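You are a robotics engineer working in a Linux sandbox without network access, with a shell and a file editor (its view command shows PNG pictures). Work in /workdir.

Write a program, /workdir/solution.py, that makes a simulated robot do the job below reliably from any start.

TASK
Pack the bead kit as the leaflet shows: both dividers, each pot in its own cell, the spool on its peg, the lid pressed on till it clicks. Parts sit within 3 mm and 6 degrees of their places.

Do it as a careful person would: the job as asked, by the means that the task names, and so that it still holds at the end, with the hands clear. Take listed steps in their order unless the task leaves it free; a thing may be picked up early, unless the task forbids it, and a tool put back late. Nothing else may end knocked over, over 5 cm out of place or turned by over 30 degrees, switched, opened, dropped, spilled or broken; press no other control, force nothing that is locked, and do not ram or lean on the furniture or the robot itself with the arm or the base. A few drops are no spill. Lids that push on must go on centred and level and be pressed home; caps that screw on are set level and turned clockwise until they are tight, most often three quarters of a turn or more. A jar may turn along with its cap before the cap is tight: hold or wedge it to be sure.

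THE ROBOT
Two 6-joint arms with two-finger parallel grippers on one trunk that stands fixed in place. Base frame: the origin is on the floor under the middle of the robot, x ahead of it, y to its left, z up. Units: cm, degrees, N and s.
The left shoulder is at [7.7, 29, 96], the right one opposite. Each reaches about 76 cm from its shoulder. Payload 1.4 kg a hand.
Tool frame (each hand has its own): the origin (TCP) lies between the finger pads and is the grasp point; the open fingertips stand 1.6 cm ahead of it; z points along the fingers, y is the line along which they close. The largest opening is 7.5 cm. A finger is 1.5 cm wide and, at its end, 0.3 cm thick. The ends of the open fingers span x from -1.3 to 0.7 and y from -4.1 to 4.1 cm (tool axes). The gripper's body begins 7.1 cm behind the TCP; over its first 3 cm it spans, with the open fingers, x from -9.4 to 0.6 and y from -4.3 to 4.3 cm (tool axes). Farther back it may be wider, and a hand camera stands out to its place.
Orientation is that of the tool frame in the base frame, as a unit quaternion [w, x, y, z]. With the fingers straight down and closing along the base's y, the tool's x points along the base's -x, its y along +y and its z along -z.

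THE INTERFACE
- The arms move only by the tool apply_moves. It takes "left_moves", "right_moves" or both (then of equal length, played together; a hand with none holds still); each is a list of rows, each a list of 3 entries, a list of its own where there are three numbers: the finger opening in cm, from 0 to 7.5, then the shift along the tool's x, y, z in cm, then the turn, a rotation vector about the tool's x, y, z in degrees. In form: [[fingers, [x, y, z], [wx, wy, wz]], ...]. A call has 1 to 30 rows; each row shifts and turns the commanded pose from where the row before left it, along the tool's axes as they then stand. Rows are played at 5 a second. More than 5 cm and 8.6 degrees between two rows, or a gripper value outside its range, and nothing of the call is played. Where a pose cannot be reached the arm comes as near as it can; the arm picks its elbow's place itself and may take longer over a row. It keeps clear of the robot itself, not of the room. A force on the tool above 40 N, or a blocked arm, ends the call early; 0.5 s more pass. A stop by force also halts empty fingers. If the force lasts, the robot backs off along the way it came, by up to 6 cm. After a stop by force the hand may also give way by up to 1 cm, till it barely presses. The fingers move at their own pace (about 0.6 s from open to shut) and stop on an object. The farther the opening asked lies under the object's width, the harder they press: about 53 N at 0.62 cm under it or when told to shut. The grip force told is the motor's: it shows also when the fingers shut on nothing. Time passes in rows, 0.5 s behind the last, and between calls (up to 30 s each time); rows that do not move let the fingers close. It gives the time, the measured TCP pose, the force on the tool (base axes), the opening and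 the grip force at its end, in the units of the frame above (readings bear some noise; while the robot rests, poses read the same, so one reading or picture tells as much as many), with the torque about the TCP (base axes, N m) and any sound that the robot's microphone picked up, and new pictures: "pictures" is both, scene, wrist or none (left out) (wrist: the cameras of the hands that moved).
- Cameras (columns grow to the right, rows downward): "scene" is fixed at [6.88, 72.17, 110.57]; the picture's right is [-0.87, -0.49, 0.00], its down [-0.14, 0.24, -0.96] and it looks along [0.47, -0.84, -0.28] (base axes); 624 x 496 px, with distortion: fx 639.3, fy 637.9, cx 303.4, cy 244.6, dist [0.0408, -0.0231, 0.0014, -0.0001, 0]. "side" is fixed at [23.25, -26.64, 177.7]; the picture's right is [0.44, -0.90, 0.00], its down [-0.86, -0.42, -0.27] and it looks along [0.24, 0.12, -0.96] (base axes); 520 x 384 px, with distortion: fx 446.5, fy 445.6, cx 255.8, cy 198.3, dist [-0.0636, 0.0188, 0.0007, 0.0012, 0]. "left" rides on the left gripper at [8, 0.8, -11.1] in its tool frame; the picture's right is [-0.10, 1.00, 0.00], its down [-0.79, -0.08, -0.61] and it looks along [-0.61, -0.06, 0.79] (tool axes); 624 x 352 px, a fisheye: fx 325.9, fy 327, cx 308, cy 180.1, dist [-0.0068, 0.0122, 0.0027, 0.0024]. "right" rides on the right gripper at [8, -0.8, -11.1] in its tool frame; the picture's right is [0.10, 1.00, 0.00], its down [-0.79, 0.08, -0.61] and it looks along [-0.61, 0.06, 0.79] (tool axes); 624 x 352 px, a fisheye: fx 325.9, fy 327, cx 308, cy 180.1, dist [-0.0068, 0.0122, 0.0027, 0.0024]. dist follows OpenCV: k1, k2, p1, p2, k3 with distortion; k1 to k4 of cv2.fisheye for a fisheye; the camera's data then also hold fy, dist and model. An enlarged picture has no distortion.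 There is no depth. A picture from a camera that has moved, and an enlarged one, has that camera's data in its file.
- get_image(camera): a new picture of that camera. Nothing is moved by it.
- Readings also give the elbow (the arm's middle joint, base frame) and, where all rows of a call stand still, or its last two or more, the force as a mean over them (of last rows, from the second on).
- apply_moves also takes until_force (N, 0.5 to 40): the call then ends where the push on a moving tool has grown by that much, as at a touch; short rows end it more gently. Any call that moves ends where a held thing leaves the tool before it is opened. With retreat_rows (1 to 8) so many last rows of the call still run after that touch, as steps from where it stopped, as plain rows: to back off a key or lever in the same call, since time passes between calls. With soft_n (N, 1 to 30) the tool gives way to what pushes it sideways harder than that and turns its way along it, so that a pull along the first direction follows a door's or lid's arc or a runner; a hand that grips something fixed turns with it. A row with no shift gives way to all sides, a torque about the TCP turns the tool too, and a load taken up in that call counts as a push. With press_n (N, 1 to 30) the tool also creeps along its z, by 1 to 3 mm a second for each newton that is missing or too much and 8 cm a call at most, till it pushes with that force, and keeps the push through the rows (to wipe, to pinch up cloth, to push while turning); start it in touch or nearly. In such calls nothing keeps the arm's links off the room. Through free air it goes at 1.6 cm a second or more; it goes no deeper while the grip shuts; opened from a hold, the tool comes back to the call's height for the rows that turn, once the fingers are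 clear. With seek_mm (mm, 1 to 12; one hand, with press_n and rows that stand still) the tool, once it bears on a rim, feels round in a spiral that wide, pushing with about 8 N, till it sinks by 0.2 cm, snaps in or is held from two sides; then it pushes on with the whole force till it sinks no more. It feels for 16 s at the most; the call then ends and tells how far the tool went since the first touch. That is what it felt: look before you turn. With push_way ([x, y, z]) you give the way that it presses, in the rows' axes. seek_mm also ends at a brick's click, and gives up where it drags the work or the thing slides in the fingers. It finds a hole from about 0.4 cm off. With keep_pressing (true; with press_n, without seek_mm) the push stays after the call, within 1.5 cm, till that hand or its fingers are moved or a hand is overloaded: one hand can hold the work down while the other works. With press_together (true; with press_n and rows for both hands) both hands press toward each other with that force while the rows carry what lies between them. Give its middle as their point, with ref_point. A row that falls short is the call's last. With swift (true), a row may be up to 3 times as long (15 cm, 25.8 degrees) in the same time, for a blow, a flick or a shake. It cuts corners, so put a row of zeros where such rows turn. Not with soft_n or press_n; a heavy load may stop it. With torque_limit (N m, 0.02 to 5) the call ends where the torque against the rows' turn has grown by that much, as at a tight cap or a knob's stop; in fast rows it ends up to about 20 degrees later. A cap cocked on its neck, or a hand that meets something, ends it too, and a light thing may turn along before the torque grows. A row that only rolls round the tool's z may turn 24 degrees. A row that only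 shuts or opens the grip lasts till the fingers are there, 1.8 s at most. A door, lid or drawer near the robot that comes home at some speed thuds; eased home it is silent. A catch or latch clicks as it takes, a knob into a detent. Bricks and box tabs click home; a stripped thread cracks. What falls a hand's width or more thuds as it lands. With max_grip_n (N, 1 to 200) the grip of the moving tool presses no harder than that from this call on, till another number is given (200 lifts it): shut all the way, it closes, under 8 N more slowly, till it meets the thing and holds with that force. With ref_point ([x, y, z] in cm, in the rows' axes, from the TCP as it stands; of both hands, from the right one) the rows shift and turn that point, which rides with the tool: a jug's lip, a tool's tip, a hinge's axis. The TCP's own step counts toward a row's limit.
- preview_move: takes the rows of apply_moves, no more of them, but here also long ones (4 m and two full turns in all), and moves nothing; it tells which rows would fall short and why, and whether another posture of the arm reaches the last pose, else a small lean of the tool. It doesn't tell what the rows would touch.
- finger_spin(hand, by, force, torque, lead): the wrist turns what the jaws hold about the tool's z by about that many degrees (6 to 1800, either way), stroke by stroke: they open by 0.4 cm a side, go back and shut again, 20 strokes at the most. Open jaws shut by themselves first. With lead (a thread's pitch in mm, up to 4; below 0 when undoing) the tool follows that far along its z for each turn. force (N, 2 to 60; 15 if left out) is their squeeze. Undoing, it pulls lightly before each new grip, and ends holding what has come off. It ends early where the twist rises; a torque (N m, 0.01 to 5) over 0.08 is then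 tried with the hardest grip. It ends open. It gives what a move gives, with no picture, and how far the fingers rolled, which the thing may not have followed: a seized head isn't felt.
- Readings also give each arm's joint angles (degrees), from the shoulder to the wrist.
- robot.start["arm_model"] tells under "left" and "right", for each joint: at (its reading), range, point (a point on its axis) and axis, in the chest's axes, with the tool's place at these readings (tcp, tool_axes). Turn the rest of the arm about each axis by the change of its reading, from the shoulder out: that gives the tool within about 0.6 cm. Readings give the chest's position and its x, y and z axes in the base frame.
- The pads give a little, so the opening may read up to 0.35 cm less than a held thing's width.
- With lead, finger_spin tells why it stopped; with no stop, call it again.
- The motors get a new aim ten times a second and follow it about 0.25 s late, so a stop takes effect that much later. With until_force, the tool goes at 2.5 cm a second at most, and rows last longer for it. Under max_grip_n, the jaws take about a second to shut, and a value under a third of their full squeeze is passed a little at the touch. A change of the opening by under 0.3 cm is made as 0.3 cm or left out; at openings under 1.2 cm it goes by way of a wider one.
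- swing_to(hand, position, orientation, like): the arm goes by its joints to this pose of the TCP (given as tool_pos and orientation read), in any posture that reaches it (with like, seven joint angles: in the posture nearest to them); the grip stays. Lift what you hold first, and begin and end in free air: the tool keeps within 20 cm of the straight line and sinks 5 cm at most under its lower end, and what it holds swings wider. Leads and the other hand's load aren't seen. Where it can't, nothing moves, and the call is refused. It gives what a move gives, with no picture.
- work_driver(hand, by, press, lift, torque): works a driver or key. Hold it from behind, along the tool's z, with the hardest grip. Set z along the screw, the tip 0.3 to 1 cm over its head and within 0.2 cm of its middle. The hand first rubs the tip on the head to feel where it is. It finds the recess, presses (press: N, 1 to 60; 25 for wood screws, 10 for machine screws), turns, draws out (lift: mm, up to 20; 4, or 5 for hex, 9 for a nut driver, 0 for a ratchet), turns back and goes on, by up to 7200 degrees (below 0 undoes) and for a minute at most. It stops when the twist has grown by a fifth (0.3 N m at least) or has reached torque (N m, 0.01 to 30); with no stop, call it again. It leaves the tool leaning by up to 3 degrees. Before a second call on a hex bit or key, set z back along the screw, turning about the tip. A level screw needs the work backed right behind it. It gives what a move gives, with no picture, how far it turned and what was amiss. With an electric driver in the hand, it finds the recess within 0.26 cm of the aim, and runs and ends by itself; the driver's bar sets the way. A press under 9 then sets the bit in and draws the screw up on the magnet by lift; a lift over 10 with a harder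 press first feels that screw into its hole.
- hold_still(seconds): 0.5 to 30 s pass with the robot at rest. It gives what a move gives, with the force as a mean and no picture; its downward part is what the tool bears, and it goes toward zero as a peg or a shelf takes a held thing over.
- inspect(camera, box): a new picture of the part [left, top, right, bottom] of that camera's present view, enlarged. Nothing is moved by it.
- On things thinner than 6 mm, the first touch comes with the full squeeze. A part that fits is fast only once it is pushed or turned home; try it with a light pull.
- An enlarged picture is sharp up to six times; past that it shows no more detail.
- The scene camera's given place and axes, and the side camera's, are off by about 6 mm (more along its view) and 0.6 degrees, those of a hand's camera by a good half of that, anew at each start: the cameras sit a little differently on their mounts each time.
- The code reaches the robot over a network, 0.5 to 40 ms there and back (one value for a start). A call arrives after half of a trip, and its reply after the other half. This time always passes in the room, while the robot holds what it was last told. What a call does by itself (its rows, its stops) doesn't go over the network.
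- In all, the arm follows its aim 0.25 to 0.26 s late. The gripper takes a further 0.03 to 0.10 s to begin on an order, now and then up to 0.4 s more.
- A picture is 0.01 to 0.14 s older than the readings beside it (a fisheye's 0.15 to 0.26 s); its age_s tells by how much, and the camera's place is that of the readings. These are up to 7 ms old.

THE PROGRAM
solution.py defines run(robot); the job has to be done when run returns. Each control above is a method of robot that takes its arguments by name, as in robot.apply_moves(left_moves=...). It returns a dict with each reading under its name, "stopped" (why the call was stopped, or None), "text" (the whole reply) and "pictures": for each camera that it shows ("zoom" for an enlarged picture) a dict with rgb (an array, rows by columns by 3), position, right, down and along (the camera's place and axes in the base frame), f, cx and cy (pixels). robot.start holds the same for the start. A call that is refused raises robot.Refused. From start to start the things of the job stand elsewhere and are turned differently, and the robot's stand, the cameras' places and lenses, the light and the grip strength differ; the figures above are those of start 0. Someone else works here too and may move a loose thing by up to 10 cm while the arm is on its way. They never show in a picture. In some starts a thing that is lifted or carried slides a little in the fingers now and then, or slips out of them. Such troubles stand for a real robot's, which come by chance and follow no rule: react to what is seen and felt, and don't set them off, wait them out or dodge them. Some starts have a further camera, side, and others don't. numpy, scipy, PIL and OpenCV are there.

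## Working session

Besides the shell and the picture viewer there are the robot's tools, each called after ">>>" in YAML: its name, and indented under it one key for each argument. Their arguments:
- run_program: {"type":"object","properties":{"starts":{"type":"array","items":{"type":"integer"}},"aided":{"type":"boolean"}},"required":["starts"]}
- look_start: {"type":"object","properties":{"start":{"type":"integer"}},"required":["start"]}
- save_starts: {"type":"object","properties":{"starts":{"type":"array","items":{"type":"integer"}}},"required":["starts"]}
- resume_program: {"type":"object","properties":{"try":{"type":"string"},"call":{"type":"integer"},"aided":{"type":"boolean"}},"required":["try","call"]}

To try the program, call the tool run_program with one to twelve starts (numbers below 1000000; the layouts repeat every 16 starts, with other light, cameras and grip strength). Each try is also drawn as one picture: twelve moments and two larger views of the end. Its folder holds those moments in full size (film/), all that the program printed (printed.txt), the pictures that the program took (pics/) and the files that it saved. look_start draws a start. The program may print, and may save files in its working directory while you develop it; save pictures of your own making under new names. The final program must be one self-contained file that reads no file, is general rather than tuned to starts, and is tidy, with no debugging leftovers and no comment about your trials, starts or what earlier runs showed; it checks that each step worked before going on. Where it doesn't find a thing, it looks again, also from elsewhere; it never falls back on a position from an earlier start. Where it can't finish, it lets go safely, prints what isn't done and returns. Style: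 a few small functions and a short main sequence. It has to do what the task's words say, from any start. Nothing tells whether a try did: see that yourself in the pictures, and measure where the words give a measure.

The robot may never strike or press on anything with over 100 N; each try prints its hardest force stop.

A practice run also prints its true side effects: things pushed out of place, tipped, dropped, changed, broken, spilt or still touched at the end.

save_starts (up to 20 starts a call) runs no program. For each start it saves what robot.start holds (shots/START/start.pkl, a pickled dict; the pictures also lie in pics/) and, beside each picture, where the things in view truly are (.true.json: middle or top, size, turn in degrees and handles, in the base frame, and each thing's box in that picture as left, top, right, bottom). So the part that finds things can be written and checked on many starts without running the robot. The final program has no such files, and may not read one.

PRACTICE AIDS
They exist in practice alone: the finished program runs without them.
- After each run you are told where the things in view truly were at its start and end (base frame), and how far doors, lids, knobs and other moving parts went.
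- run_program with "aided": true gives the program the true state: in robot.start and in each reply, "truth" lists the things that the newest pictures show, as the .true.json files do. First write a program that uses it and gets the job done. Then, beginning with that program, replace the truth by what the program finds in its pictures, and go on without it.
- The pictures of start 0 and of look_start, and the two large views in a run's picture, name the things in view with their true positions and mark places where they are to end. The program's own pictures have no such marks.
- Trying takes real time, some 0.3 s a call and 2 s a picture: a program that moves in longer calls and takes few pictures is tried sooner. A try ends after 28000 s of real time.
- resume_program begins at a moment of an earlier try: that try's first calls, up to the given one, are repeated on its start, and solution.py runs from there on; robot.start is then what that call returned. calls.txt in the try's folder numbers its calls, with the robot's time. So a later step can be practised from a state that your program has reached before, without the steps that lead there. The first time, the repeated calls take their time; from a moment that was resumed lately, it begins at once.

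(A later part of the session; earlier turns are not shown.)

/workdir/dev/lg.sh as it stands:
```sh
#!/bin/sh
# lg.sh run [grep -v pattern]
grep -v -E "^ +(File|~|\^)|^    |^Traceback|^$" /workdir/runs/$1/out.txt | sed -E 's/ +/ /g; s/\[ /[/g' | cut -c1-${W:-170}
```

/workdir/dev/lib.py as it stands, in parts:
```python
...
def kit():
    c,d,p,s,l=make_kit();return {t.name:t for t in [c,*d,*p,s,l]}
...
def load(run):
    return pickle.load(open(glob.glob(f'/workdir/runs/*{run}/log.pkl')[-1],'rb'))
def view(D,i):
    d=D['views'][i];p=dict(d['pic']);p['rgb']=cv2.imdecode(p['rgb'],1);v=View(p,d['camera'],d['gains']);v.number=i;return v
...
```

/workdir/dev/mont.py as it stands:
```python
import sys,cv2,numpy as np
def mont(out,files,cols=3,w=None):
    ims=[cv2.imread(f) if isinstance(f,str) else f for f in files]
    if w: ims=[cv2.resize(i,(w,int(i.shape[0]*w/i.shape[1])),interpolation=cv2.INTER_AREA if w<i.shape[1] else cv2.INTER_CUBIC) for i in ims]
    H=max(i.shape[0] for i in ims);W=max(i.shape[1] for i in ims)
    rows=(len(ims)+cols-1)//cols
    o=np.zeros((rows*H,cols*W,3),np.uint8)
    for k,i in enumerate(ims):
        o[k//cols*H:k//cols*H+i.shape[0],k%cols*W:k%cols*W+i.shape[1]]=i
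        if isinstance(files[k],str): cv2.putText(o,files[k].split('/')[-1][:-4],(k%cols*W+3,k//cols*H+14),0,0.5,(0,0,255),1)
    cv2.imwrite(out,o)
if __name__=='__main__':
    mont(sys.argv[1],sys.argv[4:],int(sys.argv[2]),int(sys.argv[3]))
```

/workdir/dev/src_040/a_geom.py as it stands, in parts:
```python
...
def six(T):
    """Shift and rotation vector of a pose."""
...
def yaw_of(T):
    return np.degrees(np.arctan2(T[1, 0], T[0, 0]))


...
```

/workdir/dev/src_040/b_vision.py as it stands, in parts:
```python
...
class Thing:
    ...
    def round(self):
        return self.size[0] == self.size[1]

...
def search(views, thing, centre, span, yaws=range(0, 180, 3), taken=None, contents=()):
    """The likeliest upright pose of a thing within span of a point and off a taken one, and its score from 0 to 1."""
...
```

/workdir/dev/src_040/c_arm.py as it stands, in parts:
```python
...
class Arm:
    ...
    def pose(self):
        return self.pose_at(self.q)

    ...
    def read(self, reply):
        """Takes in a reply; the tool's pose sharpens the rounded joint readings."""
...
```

```bash
cd /workdir && W=150 dev/lg.sh 042_start1114 | awk '$1>=700 && $1<=940' | grep -vE "case (right)" | cut -c1-140 | head -130
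```

```text
 704 c398 v126 case left [0.03 -0.08 -0.11 0.10 0.05 -0.03] support 0.93
 704 c399 v127 SEEN yellow pot [-0.07 0.25 5.04 0.30 0.39 -59.92] change [-0.33 -0.01 0.12 0.01 0.59 0.00] support 0.85
 707 c400 v127 AIM [-2.25 0.10 0.02] away [0.05 0.02 -2.44 -0.05 -0.06 0.02] q [30.58 44.46 73.36 57.91 89.63 26.43]
 709 c402 v128 case left [-0.06 0.06 -0.07 -0.06 0.10 0.09] support 0.96
 709 c403 v129 SEEN yellow pot [-0.02 -0.45 3.35 -0.72 -0.33 -60.08] change [-0.03 -0.01 0.02 -0.08 0.34 0.00] support 0.90
 709 c403 v129 AIM [0.04 0.17 0.07] away [-0.36 0.27 -0.85 0.49 0.58 0.08] q [30.53 45.46 75.45 53.78 89.60 26.41]
 711 c405 v130 case left [-0.06 0.03 -0.00 -0.03 0.01 -0.02] support 0.98
 711 c406 v131 SEEN yellow pot [-0.11 0.28 1.70 0.99 0.98 -60.07] change [-0.01 -0.01 0.03 -0.10 0.05 0.00] support 0.94
 711 c406 v131 AIM [-2.17 0.22 0.08] away [0.28 -0.07 -1.62 -0.46 -1.25 0.08] q [30.54 47.60 76.02 53.12 89.59 26.40]
 713 c408 v132 case left [0.04 0.04 0.13 -0.04 -0.11 -0.01] support 0.95
 713 c409 v133 SEEN yellow pot [-0.07 -0.24 0.51 -0.50 -0.09 -60.04] change [-0.01 -0.00 0.01 -0.01 0.08 -0.00] support 0.87
 713 c409 v133 AIM [-0.02 0.25 0.03] away [-0.16 0.19 -0.43 0.40 0.29 0.04] q [30.52 47.51 78.48 48.80 89.68 26.41]
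 716 c411 v134 case left [-0.16 0.03 -0.08 0.04 0.19 -0.01] support 0.96
 716 c412 v135 SEEN yellow pot [-0.02 -0.17 0.04 -0.14 -0.16 -60.05] change [0.00 0.01 -0.00 0.15 -0.02 0.00] support 0.88
 716 c412 v135 AIM [0.36 0.09 0.05] away [-0.13 0.11 0.04 0.05 0.19 0.05] q [30.54 48.07 78.90 48.23 89.72 26.40]
 721 c417 v136 case left [0.17 -0.08 0.04 -0.05 -0.15 -0.37] support 0.97
 721 c418 v137 SEEN yellow pot [-0.02 -0.08 0.69 -0.47 -0.31 -59.67] change [-0.01 -0.00 0.00 -0.03 0.13 0.00] support 0.88
 721 c418 v137 AIM [-0.51 0.00 -0.34] away [-0.06 0.06 -0.61 0.28 0.46 -0.34] q [30.52 46.98 79.07 48.53 89.78 26.40]
 728 c424 v138 case left [0.25 -0.16 -0.01 -0.02 0.02 -1.55] support 0.95
 728 c425 v139 SEEN yellow pot [-0.07 0.10 0.69 -0.85 -0.57 -58.10] change [-0.00 -0.01 -0.00 -0.02 0.09 -0.00] support 0.86
 728 c425 v139 AIM [-0.97 -0.24 -1.90] away [0.12 -0.00 -0.61 0.52 0.82 -1.90] q [30.51 46.99 78.98 48.11 89.79 26.41]
 729 c427 v140 case left [-0.03 -0.07 -0.06 0.04 0.06 -0.26] support 0.95
 729 c428 v141 SEEN yellow pot [0.12 -0.25 0.81 -0.62 -0.36 -59.94] change [-0.00 0.00 -0.00 -0.05 0.06 0.00] support 0.92
 729 c428 v141 AIM [-0.28 -0.25 -0.06] away [-0.28 0.06 -0.72 0.40 0.55 -0.06] q [30.61 48.34 76.38 49.68 89.79 24.41]
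 733 c432 v142 case left [0.19 -0.16 0.02 -0.03 -0.01 -1.14] support 0.96
 733 c433 v143 SEEN yellow pot [0.03 -0.16 0.86 -1.08 -0.38 -58.80] change [-0.00 0.00 -0.00 0.05 0.06 -0.00] support 0.91
 733 c433 v143 AIM [-0.59 -0.29 -1.20] away [-0.15 0.07 -0.78 0.82 0.72 -1.21] q [30.58 48.31 76.21 49.41 89.49 24.39]
 736 c436 v144 case left [0.20 -0.15 0.01 -0.07 -0.09 -0.91] support 0.95
 736 c437 v145 SEEN yellow pot [-0.01 -0.17 0.85 -1.65 -0.53 -57.88] change [-0.00 0.01 0.01 0.04 0.03 0.00] support 0.90
 736 c437 v145 AIM [-0.62 -0.35 -2.11] away [-0.13 0.11 -0.77 1.28 1.04 -2.12] q [30.54 48.31 76.16 48.80 89.22 24.38]
 740 c441 v146 case left [0.03 -0.16 0.00 0.01 0.05 -0.77] support 0.96
 740 c442 v147 SEEN yellow pot [0.18 -0.16 0.78 -0.90 -0.28 -59.14] change [0.00 -0.00 -0.02 0.01 0.03 -0.00] support 0.92
 740 c442 v147 AIM [-0.43 -0.60 -0.85] away [-0.24 -0.04 -0.70 0.71 0.55 -0.87] q [30.71 49.80 73.59 50.60 89.40 22.52]
 744 c446 v148 case left [0.24 -0.17 0.05 0.01 -0.05 -1.35] support 0.95
 744 c447 v149 SEEN yellow pot [-0.08 -0.05 0.76 -1.77 -0.06 -57.78] change [-0.01 -0.01 0.01 -0.02 0.02 -0.00] support 0.92
 744 c447 v149 AIM [-0.75 -0.26 -2.21] away [0.01 0.09 -0.68 1.58 0.60 -2.22] q [30.68 49.78 73.53 50.12 88.76 22.51]
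 749 c452 v150 case left [0.09 -0.08 -0.07 0.06 0.12 -0.91] support 0.95
 749 c453 v151 SEEN yellow pot [0.11 -0.24 0.91 -1.10 -0.80 -58.81] change [0.02 0.01 -0.02 -0.03 -0.03 0.00] support 0.94
 751 c455 v152 case left [0.01 -0.02 -0.02 0.01 -0.01 -0.03] support 0.95
 751 c456 v153 SEEN yellow pot [0.05 -0.01 0.33 -0.67 -0.54 -58.82] change [0.04 -0.02 -0.08 0.01 -0.21 0.00] support 0.77
 751 c456 v153 AIM [-0.29 -0.38 -1.18] away [-0.04 -0.03 -0.25 0.44 0.69 -1.19] q [31.16 51.72 70.96 51.63 89.67 20.99]
 755 c460 v154 case left [0.09 0.02 0.03 -0.16 -0.12 0.07] support 0.95
 755 c461 v155 SEEN yellow pot [0.01 -0.05 0.37 -0.96 -0.35 -58.80] change [-0.03 0.02 0.09 -0.12 -0.00 -0.00] support 0.89
 755 c461 v155 AIM [-0.26 -0.25 -1.20] away [-0.05 0.03 -0.29 0.76 0.60 -1.20] q [31.02 51.78 70.91 51.39 89.39 20.94]
 758 c464 v156 case left [0.06 -0.01 0.03 0.12 0.01 -0.39] support 0.94
 758 c465 v157 SEEN yellow pot [-0.08 -0.17 0.31 -1.56 -0.44 -58.42] change [0.02 -0.00 -0.01 -0.07 -0.06 -0.00] support 0.87
 758 c465 v157 AIM [-0.03 -0.05 -1.59] away [-0.08 0.17 -0.23 1.29 0.85 -1.59] q [31.04 51.80 70.84 51.09 89.20 20.96]
 762 c469 v158 case left [0.03 -0.18 -0.07 -0.01 -0.02 -0.47] support 0.96
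 762 c470 v159 SEEN yellow pot [0.19 -0.18 0.91 -0.82 -0.42 -59.62] change [-0.01 -0.01 0.01 0.04 0.02 0.00] support 0.93
 762 c470 v159 AIM [-0.45 -0.48 -0.37] away [-0.27 -0.02 -0.83 0.63 0.62 -0.38] q [31.21 52.62 68.07 53.54 89.59 19.44]
 766 c474 v160 case left [0.06 -0.04 0.02 0.08 0.10 -0.81] support 0.96
 766 c475 v161 SEEN yellow pot [0.05 -0.23 0.93 -1.43 -0.48 -58.79] change [-0.03 -0.01 0.02 0.05 0.03 0.00] support 0.91
 766 c475 v161 AIM [-0.46 -0.27 -1.21] away [-0.21 0.12 -0.85 1.18 0.83 -1.21] q [31.18 52.60 68.05 53.20 89.21 19.44]
 769 c478 v162 case left [0.14 -0.12 -0.03 -0.10 -0.02 -0.77] support 0.95
 769 c479 v163 SEEN yellow pot [0.02 -0.24 0.98 -1.95 -0.52 -57.97] change [0.03 0.02 -0.03 0.02 -0.00 0.00] support 0.96
 769 c479 v163 AIM [-0.54 -0.35 -2.03] away [-0.19 0.15 -0.90 1.66 0.98 -2.03] q [31.09 52.58 67.93 52.87 88.79 19.42]
 785 c493 v164 case left [0.21 -0.07 0.03 -0.01 -0.04 -0.76] support 0.96
 785 c494 v165 SEEN yellow pot [-0.03 -0.11 0.76 -1.43 -0.29 -58.93] change [-0.01 -0.02 0.00 -0.09 0.04 0.00] support 0.93
 785 c494 v165 AIM [-0.54 -0.10 -1.08] away [-0.06 0.09 -0.68 1.24 0.61 -1.08] q [31.29 53.85 66.03 53.99 89.02 17.90]
 786 c496 v166 case left [0.10 -0.04 -0.00 -0.02 -0.06 -0.27] support 0.96
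 786 c497 v167 SEEN yellow pot [-0.00 -0.25 0.75 -1.84 -0.60 -58.63] change [0.00 -0.00 -0.00 -0.03 0.01 0.00] support 0.90
 786 c497 v167 AIM [-0.26 -0.13 -1.37] away [-0.18 0.18 -0.67 1.55 1.00 -1.37] q [31.27 53.83 66.01 53.47 89.00 17.91]
 789 c500 v168 case left [0.09 -0.28 0.04 -0.03 -0.03 -0.89] support 0.96
 789 c501 v169 SEEN yellow pot [0.21 -0.10 0.84 -0.86 -0.58 -58.99] change [0.00 0.01 -0.01 0.01 -0.01 0.00] support 0.91
 791 c503 v170 case left [0.03 0.04 -0.08 -0.02 -0.09 0.01] support 0.93
 791 c504 v171 SEEN yellow pot [0.09 0.31 0.24 -0.07 0.28 -59.02] change [-0.00 -0.00 0.02 -0.04 -0.03 0.00] support 0.93
 791 c504 v171 AIM [-0.72 -0.65 -0.96] away [0.15 -0.28 -0.16 0.13 -0.25 -0.98] q [31.56 56.21 63.04 55.78 89.59 16.91]
 793 c506 v172 case left [-0.08 0.07 0.01 0.14 0.15 -0.03] support 0.94
 793 c507 v173 SEEN yellow pot [-0.08 -0.26 0.22 -1.43 0.24 -59.01] change [0.01 0.01 -0.01 -0.02 0.02 0.00] support 0.87
 793 c507 v173 AIM [0.24 0.16 -1.00] away [-0.12 0.24 -0.14 1.38 0.10 -1.00] q [31.55 56.19 62.99 55.08 88.77 16.90]
 798 c511 v174 case left [0.22 -0.11 0.10 -0.14 -0.09 -0.51] support 0.95
 798 c512 v175 SEEN yellow pot [-0.11 -0.10 0.77 -1.65 -0.04 -58.44] change [-0.00 -0.03 -0.02 -0.01 -0.01 -0.00] support 0.93
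 798 c512 v175 AIM [-0.60 -0.01 -1.57] away [0.01 0.14 -0.69 1.53 0.39 -1.56] q [31.45 55.32 63.05 55.43 88.74 16.87]
 800 c515 v176 case left [-0.03 -0.09 -0.10 0.09 0.04 -0.57] support 0.94
 800 c516 v177 SEEN yellow pot [0.20 -0.30 1.02 -0.96 -1.02 -59.50] change [0.03 0.02 -0.04 0.10 -0.14 -0.00] support 0.95
 800 c516 v177 AIM [-0.30 -0.40 -0.50] away [-0.35 0.08 -0.94 0.68 1.15 -0.50] q [31.91 56.12 60.99 56.68 89.76 15.66]
 814 c528 v178 case left [0.32 -0.15 0.05 -0.06 -0.05 -1.26] support 0.94
 814 c529 v179 SEEN yellow pot [-0.10 0.01 0.99 -1.50 -0.78 -58.11] change [-0.03 -0.01 0.05 -0.00 0.05 -0.00] support 0.92
 814 c529 v179 AIM [-1.02 -0.18 -1.89] away [0.08 0.06 -0.91 1.26 1.01 -1.90] q [31.80 56.07 61.14 56.28 89.20 15.70]
 819 c534 v180 case left [0.09 -0.19 -0.09 0.13 0.14 -1.55] support 0.95
 819 c535 v181 SEEN yellow pot [0.20 -0.13 1.05 -1.09 -0.67 -58.30] change [0.00 0.01 -0.01 0.02 0.06 0.00] support 0.91
 819 c535 v181 AIM [-0.62 -0.78 -1.69] away [-0.25 -0.03 -0.97 0.91 0.81 -1.70] q [31.91 58.51 56.56 58.88 89.39 14.06]
 820 c537 v182 case left [0.04 -0.08 0.03 -0.02 -0.04 -0.06] support 0.96
 820 c538 v183 SEEN yellow pot [0.10 -0.23 0.71 -0.45 -0.41 -60.08] change [-0.01 -0.01 0.01 -0.03 0.04 0.00] support 0.92
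 820 c538 v183 AIM [-0.13 -0.04 0.08] away [-0.23 0.11 -0.63 0.36 0.45 0.08] q [32.40 60.09 54.32 60.05 89.69 12.70]
 823 c540 v184 case left [0.00 0.02 0.01 -0.00 -0.02 0.02] support 0.95
 823 c541 v185 SEEN yellow pot [-0.06 0.20 0.03 0.44 0.64 -60.10] change [-0.01 0.01 0.02 -0.02 -0.00 0.00] support 0.88
 826 c543 v185 SNAP set_in 
 830 c546 v186 case left [0.41 -0.07 0.03 0.01 -0.03 -0.35] support 0.91
 830 c547 v187 SEEN yellow pot [-0.21 0.29 4.85 0.15 0.11 -59.54] change [0.03 0.02 -0.08 0.25 0.03 0.00] support 0.85
 834 c548 v187 AIM [-1.81 0.21 -0.03] away [-0.21 0.22 -2.98 0.44 0.73 -0.03] q [32.31 58.37 46.33 69.35 89.58 12.40]
 836 c550 v188 case left [-0.06 0.02 -0.06 -0.02 0.07 -0.06] support 0.95
 836 c551 v189 SEEN yellow pot [0.09 -0.26 3.36 -0.53 -0.49 -59.80] change [-0.05 -0.00 0.05 -0.10 0.30 0.00] support 0.94
 836 c551 v189 AIM [-0.21 -0.05 -0.20] away [-0.24 0.14 -0.86 0.43 0.55 -0.20] q [32.21 59.03 50.19 64.78 89.60 12.41]
 838 c553 v190 case left [-0.21 0.13 0.02 0.08 0.15 0.24] support 0.96
 838 c554 v191 SEEN yellow pot [-0.12 0.37 1.59 1.03 1.17 -60.10] change [0.01 -0.01 0.01 0.08 -0.10 -0.00] support 0.92
 838 c554 v191 AIM [-2.10 0.00 0.11] away [0.32 -0.21 -1.51 -0.78 -1.27 0.11] q [32.21 61.09 50.68 64.65 89.57 12.33]
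 846 c561 v192 case left [0.17 -0.06 0.09 -0.24 -0.34 0.08] support 0.94
 846 c562 v193 SEEN yellow pot [0.00 0.06 0.19 0.09 0.21 -60.22] change [0.03 0.00 -0.02 -0.15 -0.06 0.00] support 0.82
 846 c562 v193 AIM [-0.21 -0.01 0.23] away [0.04 -0.05 -0.11 -0.05 -0.21 0.23] q [32.18 60.79 53.97 60.06 89.62 12.27]
 858 c573 v194 case left [0.16 -0.21 0.04 -0.01 0.05 -1.30] support 0.93
 858 c574 v195 SEEN yellow pot [0.04 0.11 0.42 -0.38 -0.45 -58.92] change [-0.04 -0.02 0.04 0.05 0.00 -0.00] support 0.89
 858 c574 v195 AIM [-0.53 -0.44 -1.07] away [0.04 -0.11 -0.34 0.30 0.47 -1.08] q [32.19 60.63 53.66 59.79 89.60 12.29]
 862 c578 v196 case left [-0.08 -0.03 -0.09 0.07 0.17 -0.57] support 0.95
 862 c579 v197 SEEN yellow pot [0.01 -0.01 0.41 -0.96 -0.50 -58.38] change [0.00 0.00 0.00 -0.04 0.05 0.00] support 0.90
 862 c579 v197 AIM [-0.34 -0.39 -1.61] away [-0.02 -0.00 -0.33 0.84 0.60 -1.62] q [32.19 60.62 53.87 59.32 89.23 12.27]
 866 c583 v198 case left [0.12 -0.24 0.07 -0.03 -0.15 -0.62] support 0.94
 866 c584 v199 SEEN yellow pot [0.31 -0.17 0.59 -0.61 -0.74 -59.39] change [0.00 -0.00 -0.01 0.01 0.03 -0.00] support 0.89
 866 c584 v199 AIM [-0.01 -0.75 -0.60] away [-0.35 -0.05 -0.51 0.49 0.77 -0.62] q [32.42 62.05 50.43 61.20 89.63 10.86]
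 873 c590 v200 case left [0.24 -0.16 0.02 -0.07 -0.07 -0.98] support 0.95
 873 c591 v201 SEEN yellow pot [0.03 0.06 0.59 -1.16 -0.31 -58.39] change [-0.01 0.01 0.01 0.06 0.04 0.00] support 0.88
 873 c591 v201 AIM [-0.60 -0.50 -1.59] away [0.01 -0.07 -0.51 1.07 0.41 -1.61] q [32.32 62.09 50.33 61.10 88.87 10.80]
 876 c595 v202 case left [0.05 -0.08 -0.09 -0.01 0.04 -0.19] support 0.95
 876 c596 v203 SEEN yellow pot [0.19 -0.13 0.89 -0.81 -0.01 -59.81] change [-0.00 0.01 0.00 -0.00 0.06 0.00] support 0.93
 876 c596 v203 AIM [-0.40 -0.40 -0.18] away [-0.23 -0.01 -0.81 0.77 0.08 -0.19] q [32.44 64.03 46.14 63.77 88.88 9.31]
 880 c600 v204 case left [0.11 -0.11 -0.11 0.07 -0.01 -1.03] support 0.94
 880 c601 v205 SEEN yellow pot [0.09 -0.11 0.80 -1.38 -0.23 -58.78] change [0.08 -0.02 -0.12 0.11 -0.22 0.00] support 0.82
 880 c601 v205 AIM [-0.44 -0.37 -1.21] away [-0.14 0.04 -0.72 1.29 0.33 -1.22] q [32.42 64.03 46.26 63.37 88.49 9.30]
 884 c605 v206 case left [-0.05 -0.02 0.06 0.11 0.15 -0.54] support 0.94
 884 c606 v207 SEEN yellow pot [0.02 -0.19 0.82 -1.94 -0.28 -58.24] change [-0.07 0.03 0.12 0.08 0.12 -0.00] support 0.86
 887 c608 v208 case left [0.10 -0.03 0.00 -0.15 -0.12 0.04] support 0.94
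 887 c609 v209 SEEN yellow pot [-0.17 0.26 0.08 -1.17 0.70 -58.23] change [-0.01 -0.01 -0.00 -0.03 0.03 0.00] support 0.88
 887 c609 v209 AIM [-0.61 -0.27 -1.75] away [0.29 -0.12 -0.00 1.16 -0.59 -1.77] q [32.36 65.00 46.28 63.08 88.04 9.30]
 894 c616 v210 case left [0.19 -0.26 0.21 -0.07 -0.05 -1.04] support 0.94
 894 c617 v211 SEEN yellow pot [0.22 0.21 0.15 -0.18 -0.29 -59.02] change [0.01 0.00 -0.01 -0.04 -0.00 -0.00] support 0.89
 894 c617 v211 AIM [-0.28 -0.97 -0.95] away [-0.07 -0.29 -0.07 0.16 0.28 -0.98] q [32.83 66.74 42.08 65.27 89.33 7.91]
 901 c623 v212 case left [-0.04 0.05 -0.19 0.14 0.14 -0.21] support 0.94
 901 c624 v213 SEEN yellow pot [-0.10 0.14 0.31 -1.01 0.31 -58.82] change [-0.01 -0.00 0.03 0.01 0.06 -0.00] support 0.84
 901 c624 v213 AIM [-0.54 -0.17 -1.17] away [0.16 -0.06 -0.23 0.98 -0.25 -1.18] q [32.78 66.67 42.38 65.17 88.39 7.87]
 907 c630 v214 case left [0.09 -0.04 -0.10 0.03 0.02 -0.57] support 0.93
```

```bash
cd /workdir && W=150 dev/lg.sh 042_start3012 | awk '$1>=513 && $1<=648' | grep -vE "case (right)" | cut -c1-140 | head -90
```

```text
 513 c298 v111 case left [-0.13 0.18 -0.70 0.21 0.18 -0.24] support 0.95
 513 c299 v112 CHECK pink pot [-0.05 -0.06 0.03 -0.02 -0.01 -0.00] 0.93
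 513 c299 v112 CHECK yellow pot [-0.07 0.00 0.03 -0.02 0.01 0.00] 0.94
 513 c299 v112 SNAP pack blue pot
 513 c299 v112 plan blue pot 3.33 ('left', array([35.96, 1.42, -42.36]), 'pitch', 20)
 523 c303 v113 sight blue pot [52.54 6.92 73.95 0.02 -0.18 -29.14] moved [0.44 0.02 -0.02] score 0.84 support 0.95
 530 c306 v113 gripped 3.60 [0.45 -0.03 0.10 0.00 0.68 0.00] q [26.61 55.97 65.89 38.34 89.17 -1.20]
 533 c308 v113 SNAP set_in 
 541 c312 v114 case left [-0.06 0.00 -0.07 -0.08 0.25 -0.22] support 0.92
 541 c313 v115 SEEN blue pot [0.00 -0.35 5.07 -0.31 0.79 90.33] change [-0.19 -0.02 0.13 0.05 0.62 -0.00] support 0.86
 545 c314 v115 AIM [-2.52 0.07 -0.04] away [0.05 -0.01 -2.41 0.01 -0.15 -0.02] q [43.79 28.03 101.97 30.45 90.27 2.40]
 546 c316 v116 case left [-0.03 0.09 -0.02 0.02 -0.01 0.01] support 0.92
 546 c317 v117 SEEN blue pot [0.04 0.46 3.34 0.65 -0.70 90.03] change [-0.04 0.01 0.01 0.05 0.33 0.00] support 0.84
 546 c317 v117 AIM [0.11 0.09 -0.08] away [-0.31 0.34 -0.84 0.60 0.61 -0.04] q [43.77 29.53 104.07 25.58 90.32 2.39]
 548 c319 v118 case left [-0.10 0.05 0.03 -0.07 -0.04 0.08] support 0.88
 548 c320 v119 SEEN blue pot [0.01 -0.38 1.42 -1.45 1.42 89.93] change [-0.03 0.00 0.01 -0.03 0.27 -0.00] support 0.82
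 548 c320 v119 AIM [-2.43 0.04 0.05] away [0.29 -0.25 -1.34 -1.22 -1.36 0.06] q [43.79 32.01 104.65 24.85 90.34 2.39]
 552 c323 v120 case left [0.20 -0.25 0.01 -0.06 -0.05 -0.56] support 0.89
 552 c324 v121 SEEN blue pot [-0.07 0.12 0.93 0.71 -0.21 90.67] change [-0.03 -0.01 0.01 -0.01 0.22 0.00] support 0.76
 552 c324 v121 AIM [-0.78 -0.37 -0.58] away [-0.14 0.02 -0.85 0.17 0.64 -0.67] q [43.89 32.01 106.64 20.16 90.75 2.52]
 556 c328 v122 case left [0.28 -0.20 0.00 0.01 -0.06 -0.09] support 0.89
 556 c329 v123 SEEN blue pot [0.09 0.13 1.03 0.82 -0.99 90.63] change [-0.02 0.00 0.01 0.06 0.13 0.00] support 0.84
 556 c329 v123 AIM [-0.87 0.05 -0.70] away [-0.03 0.15 -0.95 0.86 0.76 -0.63] q [43.82 31.99 106.59 19.49 90.27 2.49]
 557 c331 v124 case left [0.37 -0.32 0.00 0.01 -0.01 -0.89] support 0.89
 557 c332 v125 SEEN blue pot [0.12 0.12 1.14 1.52 -1.75 91.53] change [-0.00 0.01 0.01 -0.03 0.04 -0.00] support 0.81
 557 c332 v125 AIM [-1.02 -0.12 -1.62] away [0.00 0.17 -1.06 1.55 1.38 -1.54] q [43.79 31.99 106.59 18.53 90.25 2.50]
 560 c335 v126 case left [0.18 -0.08 0.02 -0.01 -0.02 -0.05] support 0.87
 560 c336 v127 SEEN blue pot [0.16 0.18 0.65 0.58 -0.75 90.14] change [0.03 -0.01 -0.02 -0.06 -0.04 -0.00] support 0.73
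 560 c336 v127 AIM [-0.30 0.35 -0.29] away [-0.02 0.23 -0.57 0.67 0.54 -0.14] q [43.72 33.87 104.31 20.19 89.79 1.03]
 564 c340 v128 case left [0.08 -0.16 -0.00 0.00 0.02 -0.39] support 0.87
 564 c341 v129 SEEN blue pot [-0.02 0.13 0.71 1.12 -0.56 90.64] change [-0.03 -0.01 0.02 -0.01 0.09 -0.00] support 0.80
 564 c341 v129 AIM [-0.46 -0.23 -0.61] away [-0.11 0.07 -0.63 0.50 1.01 -0.65] q [43.78 33.85 104.31 19.90 90.28 1.03]
 566 c343 v130 case left [0.13 -0.17 0.01 -0.01 -0.05 -0.33] support 0.87
 566 c344 v131 SEEN blue pot [0.10 0.13 0.75 1.12 -1.18 90.81] change [-0.02 0.01 0.01 -0.02 0.06 0.00] support 0.80
 566 c344 v131 AIM [-0.52 0.03 -0.89] away [-0.02 0.16 -0.67 1.06 1.01 -0.81] q [43.79 33.84 104.34 19.39 89.88 1.02]
 568 c346 v132 case left [0.15 -0.14 -0.01 -0.00 0.00 -0.52] support 0.87
 568 c347 v133 SEEN blue pot [0.12 0.16 0.79 1.52 -1.52 91.33] change [0.03 0.01 -0.02 0.03 -0.08 -0.00] support 0.77
 568 c347 v133 AIM [-0.51 -0.05 -1.43] away [-0.02 0.19 -0.71 1.38 1.35 -1.34] q [43.80 33.83 104.36 19.00 89.88 1.04]
 572 c351 v134 case left [0.13 -0.15 -0.05 0.07 0.12 -0.48] support 0.88
 572 c352 v135 SEEN blue pot [-0.03 0.12 0.75 1.04 -0.34 90.42] change [-0.03 -0.02 0.01 0.03 0.10 -0.00] support 0.82
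 574 c354 v136 case left [-0.03 0.04 -0.04 -0.02 0.00 -0.01] support 0.87
 574 c355 v137 SEEN blue pot [-0.02 -0.17 0.13 0.39 0.29 90.43] change [0.01 0.02 0.01 0.03 -0.16 -0.00] support 0.82
 574 c355 v137 AIM [-0.43 -0.18 -0.39] away [0.11 -0.13 -0.05 -0.26 0.35 -0.43] q [43.70 36.09 102.02 21.13 89.70 -0.49]
 588 c368 v138 case left [0.42 -0.46 0.07 -0.03 -0.05 -1.02] support 0.88
 588 c369 v139 SEEN blue pot [0.12 0.06 0.96 1.50 -1.25 91.33] change [0.03 -0.01 -0.03 -0.06 0.01 0.00] support 0.86
 588 c369 v139 AIM [-0.91 -0.07 -1.41] away [0.05 0.12 -0.88 1.17 1.30 -1.33] q [43.74 35.00 101.78 20.71 89.39 -0.45]
 594 c374 v140 case left [0.32 -0.22 -0.04 0.03 -0.01 -0.63] support 0.89
 594 c375 v141 SEEN blue pot [0.08 -0.03 0.75 0.95 -0.42 90.61] change [0.03 -0.01 -0.02 -0.06 -0.07 -0.00] support 0.76
 594 c375 v141 AIM [-0.85 0.02 -0.67] away [0.08 0.03 -0.67 0.41 0.84 -0.62] q [43.64 36.50 99.56 22.41 89.14 -1.92]
 602 c383 v142 case left [0.51 -0.52 0.00 -0.01 -0.05 -1.13] support 0.90
 602 c384 v143 SEEN blue pot [0.11 -0.09 0.98 1.92 -1.33 91.72] change [-0.00 0.00 0.01 -0.07 -0.04 -0.00] support 0.79
 602 c384 v143 AIM [-1.23 -0.23 -1.78] away [0.15 0.00 -0.90 1.30 1.64 -1.73] q [43.67 36.48 99.31 21.46 89.16 -1.91]
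 606 c388 v144 case left [0.15 -0.15 0.00 0.01 0.11 -0.66] support 0.89
 606 c389 v145 SEEN blue pot [-0.00 0.15 0.77 0.97 -0.15 90.71] change [-0.03 -0.02 0.01 -0.05 0.12 -0.00] support 0.78
 606 c389 v145 AIM [-0.42 -0.16 -0.70] away [-0.10 0.11 -0.69 0.20 0.86 -0.71] q [43.54 38.69 95.65 24.26 88.71 -3.67]
 612 c394 v146 case left [0.19 -0.26 0.04 -0.02 -0.08 -0.36] support 0.89
 612 c395 v147 SEEN blue pot [-0.00 0.19 0.79 1.53 -0.68 91.05] change [0.05 0.01 -0.02 0.01 -0.17 0.00] support 0.78
 612 c395 v147 AIM [-0.36 -0.24 -1.04] away [-0.12 0.14 -0.72 0.72 1.32 -1.05] q [43.62 38.68 95.60 23.73 88.72 -3.62]
 616 c399 v148 case left [0.10 -0.18 0.02 -0.09 -0.01 -0.30] support 0.88
 616 c400 v149 SEEN blue pot [0.09 0.16 0.84 1.47 -1.06 91.19] change [-0.04 0.00 0.02 -0.11 0.14 -0.00] support 0.82
 616 c400 v149 AIM [-0.49 -0.05 -1.27] away [-0.03 0.18 -0.76 1.06 1.23 -1.19] q [43.67 38.67 95.61 23.34 88.42 -3.62]
 622 c406 v150 case left [0.43 -0.44 0.01 0.03 -0.04 -1.45] support 0.89
 622 c407 v151 SEEN blue pot [0.16 -0.04 0.99 2.02 -1.52 92.63] change [-0.01 -0.00 0.00 0.00 0.09 0.00] support 0.82
 622 c407 v151 AIM [-1.09 -0.34 -2.73] away [0.16 0.07 -0.91 1.56 1.64 -2.65] q [43.68 38.65 95.44 22.80 88.41 -3.60]
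 625 c410 v152 case left [0.20 -0.07 -0.03 -0.00 0.07 -0.31] support 0.88
 625 c411 v153 SEEN blue pot [0.15 0.17 0.68 0.71 -0.49 90.37] change [0.05 -0.00 -0.03 -0.06 -0.23 -0.00] support 0.80
 627 c413 v154 case left [-0.06 0.04 -0.07 0.01 0.03 0.01] support 0.86
 627 c414 v155 SEEN blue pot [0.17 -0.07 0.07 0.20 -0.01 90.36] change [0.01 0.01 0.01 0.10 -0.21 -0.00] support 0.80
 627 c414 v155 AIM [-0.19 0.29 -0.51] away [0.18 0.05 0.01 0.03 0.18 -0.36] q [43.45 42.05 91.30 26.28 87.40 -6.23]
 632 c418 v156 case left [0.07 -0.11 0.10 0.03 -0.07 -0.12] support 0.89
 632 c419 v157 SEEN blue pot [0.11 0.23 0.67 1.06 -0.59 90.50] change [0.01 -0.01 -0.02 -0.04 0.05 -0.00] support 0.76
 632 c419 v157 AIM [-0.15 0.21 -0.63] away [-0.06 0.25 -0.59 0.64 0.88 -0.51] q [43.50 41.17 91.23 26.21 87.54 -6.21]
 634 c421 v158 case left [-0.01 -0.01 -0.03 0.01 -0.01 0.03] support 0.89
 634 c422 v159 SEEN blue pot [0.13 -0.03 0.14 0.66 -0.24 90.47] change [0.02 0.02 0.01 0.08 -0.24 -0.00] support 0.76
 647 c429 v160 case left [-0.14 0.12 -0.73 0.30 0.09 0.05] support 0.74
 647 c430 v161 CHECK pink pot [-0.04 -0.21 0.03 -0.03 0.01 -0.00] 0.88
 647 c430 v161 CHECK yellow pot [-0.08 -0.20 0.04 -0.05 0.03 0.00] 0.97
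 647 c430 v161 CHECK blue pot [0.08 0.07 0.04 -0.02 -0.01 -0.00] 0.88
 647 c430 v161 SNAP pack pink pot
 647 c430 v161 plan pink pot 4.58 ('right', array([42.56, -5.41, -21.76]), 'pitch', 0)
```

```bash
cd /workdir/dev && cat > /tmp/st.py <<'E'
import re,glob,sys,numpy as np
for f in sorted(sum((glob.glob(f'/workdir/runs/{p}_*/out.txt') for p in sys.argv[1:]),[])):
    L=open(f).read().split('\n');cur=None;out=[]
    for l in L:
        if ' plan ' in l and 'None' not in l: side=l.split("('")[1][0];pitch=l.split("'pitch', ")[1].split(')')[0]
        if 'SNAP set_in' in l and cur is None: cur=[0,0,None,np.zeros(3)]
        if cur and 'SEEN' in l: cur[0]+=1;cur[2]=l.split('SEEN')[1].split()[0][:2]
        if cur and re.search(r'v\d+ case '+('left' if side=='l' else 'right'),l) and cur[0]>1:
            v=[float(x) for x in l.split('[')[1].split(']')[0].split()];cur[3]+=[v[0],v[1],v[5]]
        if cur and ('CHECK' in l or '!!' in l): out.append(f'{cur[2]}/{side}{pitch}:{cur[0]}'+(f'({np.hypot(*cur[3][:2]):.1f})' if np.hypot(*cur[3][:2])>0.6 else ''));cur=None
    print(f.split('/')[-2][4:],' '.join(out))
E
python3 /tmp/st.py 042 029; W=150 ./lg.sh 042_start3012 | grep -E " find |bounds" | head -12; grep -h "find long" ../runs/042_*/out.txt | awk '{print $NF}' | tr '\n' ' '
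```

```text
start1008 pi/r20:5 ye/l0:5 bl/r0:6 or/r10:5 sp/r0:4
start1010 pi/r10:7 ye/r20:5 ye/l0:11 bl/r0:5 or/r20:7 sp/r0:4
start1011 pi/r0:5 ye/r20:7 ye/l0:6 bl/r10:6 or/r20:16 sp/r0:5
start1012 
start1013 pi/r20:6 ye/r20:7 bl/r20:9 or/l20:7 sp/r0:4
start1015 pi/l0:5 ye/r0:5 bl/r0:5 or/r0:5 sp/r20:4
start1016 pi/r10:5 ye/r20:5 bl/l10:6 or/r20:8 sp/r20:5
start1017 pi/l0:5 ye/r20:6 bl/l10:8 or/r20:7 sp/r0:5
start1019 pi/l0:3
start1020 pi/r0:5 ye/r20:5 bl/r0:6 or/r20:6 sp/l10:4
start1021 pi/r0:5 ye/r0:5 bl/l0:5 or/r0:5 sp/r20:5
start1023 pi/r20:6 ye/r20:7 bl/r20:5 or/l20:7 sp/r10:4
start1019 pi/l10:6 ye/r0:6 bl/l0:9 or/r0:6 sp/r20:4
start1114 pi/r10:5 ye/r20:8 pi/l0:5 ye/l0:52 pi/l10:7 ye/l10:5 bl/r0:5 or/r20:16 ye/l20:7 sp/r0:5
start3012 pi/r0:6 ye/l20:10 bl/l20:23 pi/r0:6 ye/r0:6 or/r20:5 sp/r20:5
start3019 pi/l0:7 ye/r0:7 bl/l0:12 or/r0:5 sp/r20:4
start4000 pi/r20:6 ye/l10:12 bl/r0:7 or/r20:7 sp/r0:5
start4001 pi/r0:5 ye/r10:9 bl/r20:6 or/r10:7 sp/l10:5
start4002 pi/r10:6 ye/r20:5 bl/r10:5 or/r20:6 sp/r0:4
start4003 pi/r0:5 ye/r20:7 bl/r10:6 or/r20:5 sp/r0:5
start4004 pi/r0:5 ye/l20:8 bl/l20:39 pi/r0:5 ye/r0:6 bl/r0:6 or/r20:5 sp/r20:5
start4005 pi/r10:7 ye/r20:9 bl/r20:6 or/l20:5 sp/r0:4
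start4006 pi/l10:12 ye/r20:7 bl/r20:5 or/l20:5 None/r0:0 sp/r0:5
start4007 pi/l0:6 ye/r0:7 bl/r0:5 or/r0:6 sp/r20:4
 166 c76 v31 bounds 26.00 -36.50 57.00
 166 c76 v31 find case [37.75 5.51 73.96 0.00 0.00 139.75] 0.59
 166 c76 v31 find lid [52.00 32.40 73.96 0.00 0.00 93.00] 0.46
 166 c76 v31 find spool [53.10 -4.70 73.96 0.00 0.00 0.00] 0.47
 166 c76 v31 find orange pot [56.50 -12.50 73.96 0.00 0.00 0.00] 0.56
 166 c76 v31 find blue pot [52.10 6.90 73.96 0.00 0.00 0.00] 0.58
 166 c76 v31 find yellow pot [55.90 14.30 73.96 0.00 0.00 0.00] 0.53
 166 c76 v31 find pink pot [49.10 -24.10 73.96 0.00 0.00 0.00] 0.63
 166 c76 v31 find short divider [41.25 33.25 74.56 0.00 0.00 93.00] 0.61
 166 c76 v31 find long divider [36.30 33.40 74.56 0.00 0.00 93.00] 0.52
0.38 0.58 0.52 0.33 0.26 0.39 0.37 0.58 0.41 0.38 0.52 0.64 
```

```bash
cd /workdir/dev && cat > /tmp/ld.py <<'E'
from lib import *
for run in sys.argv[1:]:
    D=load(run);K=kit();L=[l for l in open(f'/workdir/runs/{run}/out.txt') if ' find ' in l]
    v=int(L[0].split()[2][1:]);views=[view(D,i) for i in range(v-5,v+1)]
    g=lambda n:pose(*[float(x) for x in [l for l in L if 'find '+n in l][0].split('[')[1].split(']')[0].split()])
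    s=g('short');out=[]
    for dx in(-4.5,4.5):
        T,sc=search(views,K['long divider'],s[:3,3]+[dx,0,0],(2.5,1.5),yaw_of(s)+np.arange(-6,7,3));out.append((round(T[0,3]-s[0,3],1),round(sc,2)))
    print(run,out,'lid',six(g('lid'))[[0,1,5]], g('lid')[0,3]-s[0,3])
E
PYTHONPATH=. python3 /tmp/ld.py $(ls ../runs | grep -E "^042")
```

```text
Traceback (most recent call last):
  File "/tmp/ld.py", line 1, in <module>
    from lib import *
  File "/workdir/dev/lib.py", line 2, in <module>
    for f in sorted(glob.glob('/workdir/src/*.py')): exec(compile(open(f).read(),f,'exec'))
                                                     ~~~~^^^^^^^^^^^^^^^^^^^^^^^^^^^^^^^^^^
  File "/workdir/src/a_geom.py", line 13, in <module>
    import cv2
ModuleNotFoundError: No module named 'cv2'
```

```bash
cd /workdir/dev && cp /tmp/ld.py t_ld.py && python3 t_ld.py $(ls ../runs | grep -E "^042")
```

```text
042_start1019 [(np.float64(-5.0), 0.38), (np.float64(3.0), 0.25)] lid [ 55.60  18.00  66.00] 13.950000000000003
042_start1114 [(np.float64(-5.2), 0.58), (np.float64(6.8), 0.12)] lid [ 61.30  30.40   3.00] 14.75
042_start3012 [(np.float64(-5.0), 0.52), (np.float64(4.6), 0.32)] lid [ 52.00  32.40  93.00] 10.75
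042_start3019 [(np.float64(-5.6), 0.33), (np.float64(7.0), 0.0)] lid [ 55.20  18.60  69.00] 13.550000000000004
042_start4000 [(np.float64(-5.0), 0.27), (np.float64(4.2), 0.03)] lid [  61.70   27.40  177.00] 14.75
042_start4001 [(np.float64(-4.8), 0.39), (np.float64(6.6), 0.2)] lid [ 53.90  25.60  72.00] 12.350000000000001
042_start4002 [(np.float64(-5.0), 0.37), (np.float64(4.4), 0.01)] lid [  60.80   11.60  171.00] 14.549999999999997
042_start4003 [(np.float64(-5.2), 0.58), (np.float64(7.0), 0.01)] lid [ 62.50  10.60  96.00] 15.950000000000003
042_start4004 [(np.float64(-5.0), 0.41), (np.float64(4.8), 0.32)] lid [ 51.90  32.60  93.00] 10.549999999999997
042_start4005 [(np.float64(-5.0), 0.38), (np.float64(1.8), 0.0)] lid [ 69.30  38.40  72.00] 17.549999999999997
042_start4006 [(np.float64(-4.8), 0.52), (np.float64(6.2), 0.12)] lid [ 64.60  36.20  63.00] 13.549999999999997
042_start4007 [(np.float64(-5.2), 0.64), (np.float64(1.8), 0.0)] lid [ 58.50  23.20  84.00] 16.950000000000003
```

```bash
cd /workdir && W=150 dev/lg.sh 042_start1114 | awk '$1>=1186 && $1<=1262' | grep -E "SEEN|AIM|case right" | cut -c1-125 | sed 's/change.*//; s/ q \[.*//; s/support.*//' | paste - - - | cut -c1-240; W=150 dev/lg.sh 042_start4000 | awk '$1>=533 && $1<=656' | grep -E "SEEN|AIM|case left" | cut -c1-125 | sed 's/change.*//; s/ q \[.*//; s/support.*//' | paste - - - | cut -c1-240; grep -n "note(" src/g_job.py src/d_hand.py src/f_move.py| cut -c1-200
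```

```text
1198 c819 v282 case right [0.15 0.26 -0.03 -0.00 -0.19 0.35] 	1198 c820 v283 SEEN orange pot [-0.44 -0.24 5.54 0.26 -0.09 44.77] 	1202 c821 v283 AIM [-1.92 -0.24 0.05] away [-0.00 0.11 -2.29 0.05 -0.03 0.01]
1203 c823 v284 case right [-0.04 -0.02 -0.03 0.10 0.18 -0.08] 	1203 c824 v285 SEEN orange pot [0.25 -0.02 3.01 -0.30 -0.20 45.04] 	1203 c824 v285 AIM [0.08 -0.06 0.06] away [-0.22 -0.11 -0.51 0.01 0.35 -0.04]
1206 c826 v286 case right [0.11 0.07 0.09 0.07 0.09 0.13] 	1206 c827 v287 SEEN orange pot [-0.23 -0.01 1.22 0.20 1.05 44.92] 	1206 c827 v287 AIM [-1.49 -0.04 -0.06] away [0.18 0.13 -1.14 0.71 -0.76 0.07]
1208 c829 v288 case right [-0.05 -0.18 0.01 0.03 -0.03 -0.29] 	1208 c830 v289 SEEN orange pot [0.40 0.10 0.70 -0.08 -0.39 45.18] 	1208 c830 v289 AIM [0.27 0.25 0.12] away [-0.30 -0.29 -0.62 -0.26 0.29 -0.17]
1213 c835 v290 case right [0.07 0.03 -0.03 -0.05 0.05 0.28] 	1213 c836 v291 SEEN orange pot [0.50 -0.04 1.00 -0.46 -0.45 44.84] 	1213 c836 v291 AIM [0.23 -0.16 -0.12] away [-0.45 -0.23 -0.92 -0.09 0.62 0.16]
1219 c842 v292 case right [0.20 0.16 0.04 0.03 0.01 0.42] 	1219 c843 v293 SEEN orange pot [0.57 0.05 1.23 -0.44 -1.02 44.51] 	1219 c843 v293 AIM [0.24 -0.01 -0.53] away [-0.47 -0.34 -1.15 -0.55 0.92 0.50]
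1225 c848 v294 case right [0.12 0.00 0.05 -0.04 0.11 0.38] 	1225 c849 v295 SEEN orange pot [0.07 0.01 0.53 -0.01 -0.09 44.12] 	1225 c849 v295 AIM [-0.14 -0.16 -0.89] away [-0.06 -0.04 -0.45 -0.06 0.06 0.88]
1228 c851 v296 case right [0.02 -0.00 -0.14 0.10 -0.13 -0.25] 	1228 c852 v297 SEEN orange pot [-0.25 0.01 0.04 0.36 0.92 44.36] 	1228 c852 v297 AIM [-0.39 -0.08 -0.65] away [0.22 0.12 0.04 0.53 -0.81 0.63]
1230 c854 v298 case right [0.13 0.11 0.09 -0.01 -0.05 0.34] 	1230 c855 v299 SEEN orange pot [-0.02 0.02 0.23 0.29 0.37 44.05] 	1230 c855 v299 AIM [-0.04 -0.15 -0.97] away [0.02 -0.00 -0.15 0.14 -0.44 0.95]
1232 c857 v300 case right [-0.09 -0.05 -0.17 -0.02 0.09 -0.11] 	1232 c858 v301 SEEN orange pot [-0.17 0.03 0.05 0.54 0.86 44.17] 	1232 c858 v301 AIM [-0.22 -0.09 -0.85] away [0.16 0.07 0.03 0.38 -0.92 0.83]
1236 c861 v302 case right [-0.01 0.03 0.16 0.01 -0.02 0.04] 	1236 c862 v303 SEEN orange pot [0.44 -0.01 0.40 0.13 -0.10 44.15] 	1236 c862 v303 AIM [0.74 -0.19 -0.85] away [-0.37 -0.23 -0.32 -0.15 -0.05 0.85]
1241 c867 v304 case right [0.23 0.08 0.03 -0.07 -0.00 0.36] 	1241 c868 v305 SEEN orange pot [0.27 0.07 0.58 0.35 -0.26 43.78] 	1241 c868 v305 AIM [0.28 -0.06 -1.29] away [-0.19 -0.20 -0.50 -0.40 -0.14 1.22]
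1244 c871 v306 case right [0.09 0.08 0.02 0.04 -0.02 0.13] 	1244 c872 v307 SEEN orange pot [0.45 0.03 0.92 0.12 -0.69 43.66] 	1244 c872 v307 AIM [0.39 -0.19 -1.38] away [-0.36 -0.27 -0.84 -0.61 0.28 1.34]
1252 c880 v308 case right [0.15 0.08 -0.00 -0.06 -0.05 0.40] 	1252 c881 v309 SEEN orange pot [0.48 -0.05 0.79 -0.24 -1.05 44.40] 	1252 c881 v309 AIM [0.45 -0.24 -0.58] away [-0.43 -0.22 -0.71 -0.71 0.77 0.61]
1254 c883 v310 case right [0.01 -0.00 -0.00 0.08 0.01 -0.05] 	1254 c884 v311 SEEN orange pot [0.20 0.06 0.73 0.29 -0.65 44.50] 	1254 c884 v311 AIM [-0.09 0.04 -0.55] away [-0.14 -0.15 -0.65 -0.68 0.12 0.51]
1256 c886 v312 case right [-0.24 -0.13 -0.17 -0.11 0.21 -0.04] 	1256 c887 v313 SEEN orange pot [0.03 0.05 0.03 0.60 0.21 44.57] 	
 533 c290 v92 case left [-0.74 -0.25 -0.56 0.20 0.47 0.71] 	 605 c325 v96 case left [-0.19 -0.03 -0.02 -0.05 0.07 0.62] 	 605 c326 v97 SEEN yellow pot [0.09 -0.15 5.27 0.06 0.20 -90.83] 
 609 c327 v97 AIM [-2.41 -0.23 -0.23] away [0.13 -0.17 -2.27 -0.09 -0.22 -0.27]	 613 c331 v98 case left [-0.13 0.16 -0.07 0.07 0.05 0.06] 	 613 c332 v99 SEEN yellow pot [0.06 -0.55 3.42 -0.80 -0.43 -89.85] 
 613 c332 v99 AIM [0.25 -0.10 -0.14] away [-0.47 0.30 -0.92 0.67 0.47 -0.15]	 615 c334 v100 case left [-0.03 0.01 0.08 -0.05 0.02 0.03] 	 615 c335 v101 SEEN yellow pot [0.02 0.10 1.88 0.66 1.11 -89.87] 
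 615 c335 v101 AIM [-1.99 -0.10 -0.11] away [0.06 -0.08 -1.80 -0.47 -1.06 -0.12]	 617 c337 v102 case left [-0.02 -0.10 0.03 -0.04 -0.13 -0.44] 	 617 c338 v103 SEEN yellow pot [0.15 -0.26 0.86 -0.22 -0.44 -89.51] 
 617 c338 v103 AIM [-0.26 -0.48 -0.41] away [-0.30 0.04 -0.78 0.15 0.42 -0.49]	 621 c342 v104 case left [0.18 -0.12 -0.00 -0.01 0.01 -1.11] 	 621 c343 v105 SEEN yellow pot [0.04 -0.15 0.91 -0.70 -0.42 -88.43] 
 621 c343 v105 AIM [-0.54 -0.46 -1.52] away [-0.14 0.06 -0.83 0.59 0.43 -1.57]	 622 c345 v106 case left [-0.02 -0.11 -0.18 0.06 0.16 -0.58] 	 622 c346 v107 SEEN yellow pot [0.14 -0.33 0.81 -0.77 -1.01 -89.43] 
 622 c346 v107 AIM [-0.07 -0.42 -0.50] away [-0.34 0.10 -0.72 0.62 0.96 -0.57]	 626 c350 v108 case left [0.33 -0.14 0.15 -0.11 -0.18 -1.29] 	 626 c351 v109 SEEN yellow pot [-0.04 -0.17 0.93 -1.22 -0.94 -88.13] 
 626 c351 v109 AIM [-0.52 -0.31 -1.85] away [-0.10 0.14 -0.85 1.05 0.91 -1.87]	 632 c357 v110 case left [0.14 -0.00 -0.01 -0.02 -0.01 -0.20] 	 632 c358 v111 SEEN yellow pot [-0.12 -0.21 0.79 -1.07 -0.08 -89.95] 
 632 c358 v111 AIM [-0.33 0.35 -0.12] away [-0.08 0.23 -0.71 0.96 0.13 -0.05]	 635 c361 v112 case left [0.14 -0.15 -0.02 0.06 0.08 -1.44] 	 635 c362 v113 SEEN yellow pot [0.03 -0.11 0.88 -1.11 -0.79 -88.45] 
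 635 c362 v113 AIM [-0.56 -0.43 -1.50] away [-0.10 0.05 -0.80 0.97 0.74 -1.56]	 637 c364 v114 case left [-0.05 -0.15 -0.00 -0.02 -0.03 -0.32] 	 637 c365 v115 SEEN yellow pot [0.19 -0.22 0.81 -0.52 -0.73 -89.79] 
 637 c365 v115 AIM [-0.23 -0.45 -0.13] away [-0.29 0.02 -0.73 0.45 0.67 -0.21]	 640 c368 v116 case left [0.12 -0.06 0.01 0.01 -0.02 -0.76] 	 640 c369 v117 SEEN yellow pot [0.00 -0.18 0.78 -1.13 -0.59 -89.07] 
 642 c371 v118 case left [-0.04 -0.01 -0.05 -0.06 0.03 0.01] 	 642 c372 v119 SEEN yellow pot [-0.01 0.11 0.18 -0.51 0.11 -89.06] 	 656 c379 v120 case left [0.39 -0.26 0.00 0.06 -0.22 0.53] 
src/g_job.py:21:        note('AIM', hand.wrist_miss(goal, tip), 'away', away, 'q', hand.q)
src/g_job.py:48:        note('ENDS', off.ravel())
src/g_job.py:57:        note('DOWN', off.ravel())
src/g_job.py:95:            note('PUSH', force, hand.heard, offness(inv(bench.case.pose) @ hand.load, hand.held))
src/g_job.py:150:    note('fallen', part.name, six(part.pose), score, np.array([s for _, s in found]))
src/g_job.py:171:    note('plate', six(plate.pose), support)
src/g_job.py:198:    note('notch', six(plate.pose), notched)
src/g_job.py:219:    note('handed', six(inv(guess) @ divider.pose), support, np.array([s for _, s in fits]), giver.q, taker.q)
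src/g_job.py:237:    note('case', six(bench.case.pose))
src/g_job.py:244:        note('tips', inward, six(hand.mount))
src/g_job.py:267:        note('TROUBLE', trouble)
src/f_move.py:85:    note('plan', thing.name, least, best and (best[0].side, six(best[2])[[0, 1, 5]], 'pitch', round(np.degrees(np.arccos(min(1, -best[3][2, 2]))))))
src/f_move.py:99:    note('gripped', hand.width, six(inv(hand.pose) @ grasp), 'q', hand.q)
src/f_move.py:135:    note('set down', gap(hand.pose, goal))
src/f_move.py:207:    note('case to', six(T), 'cost', _, [thing.name for thing in things])
```

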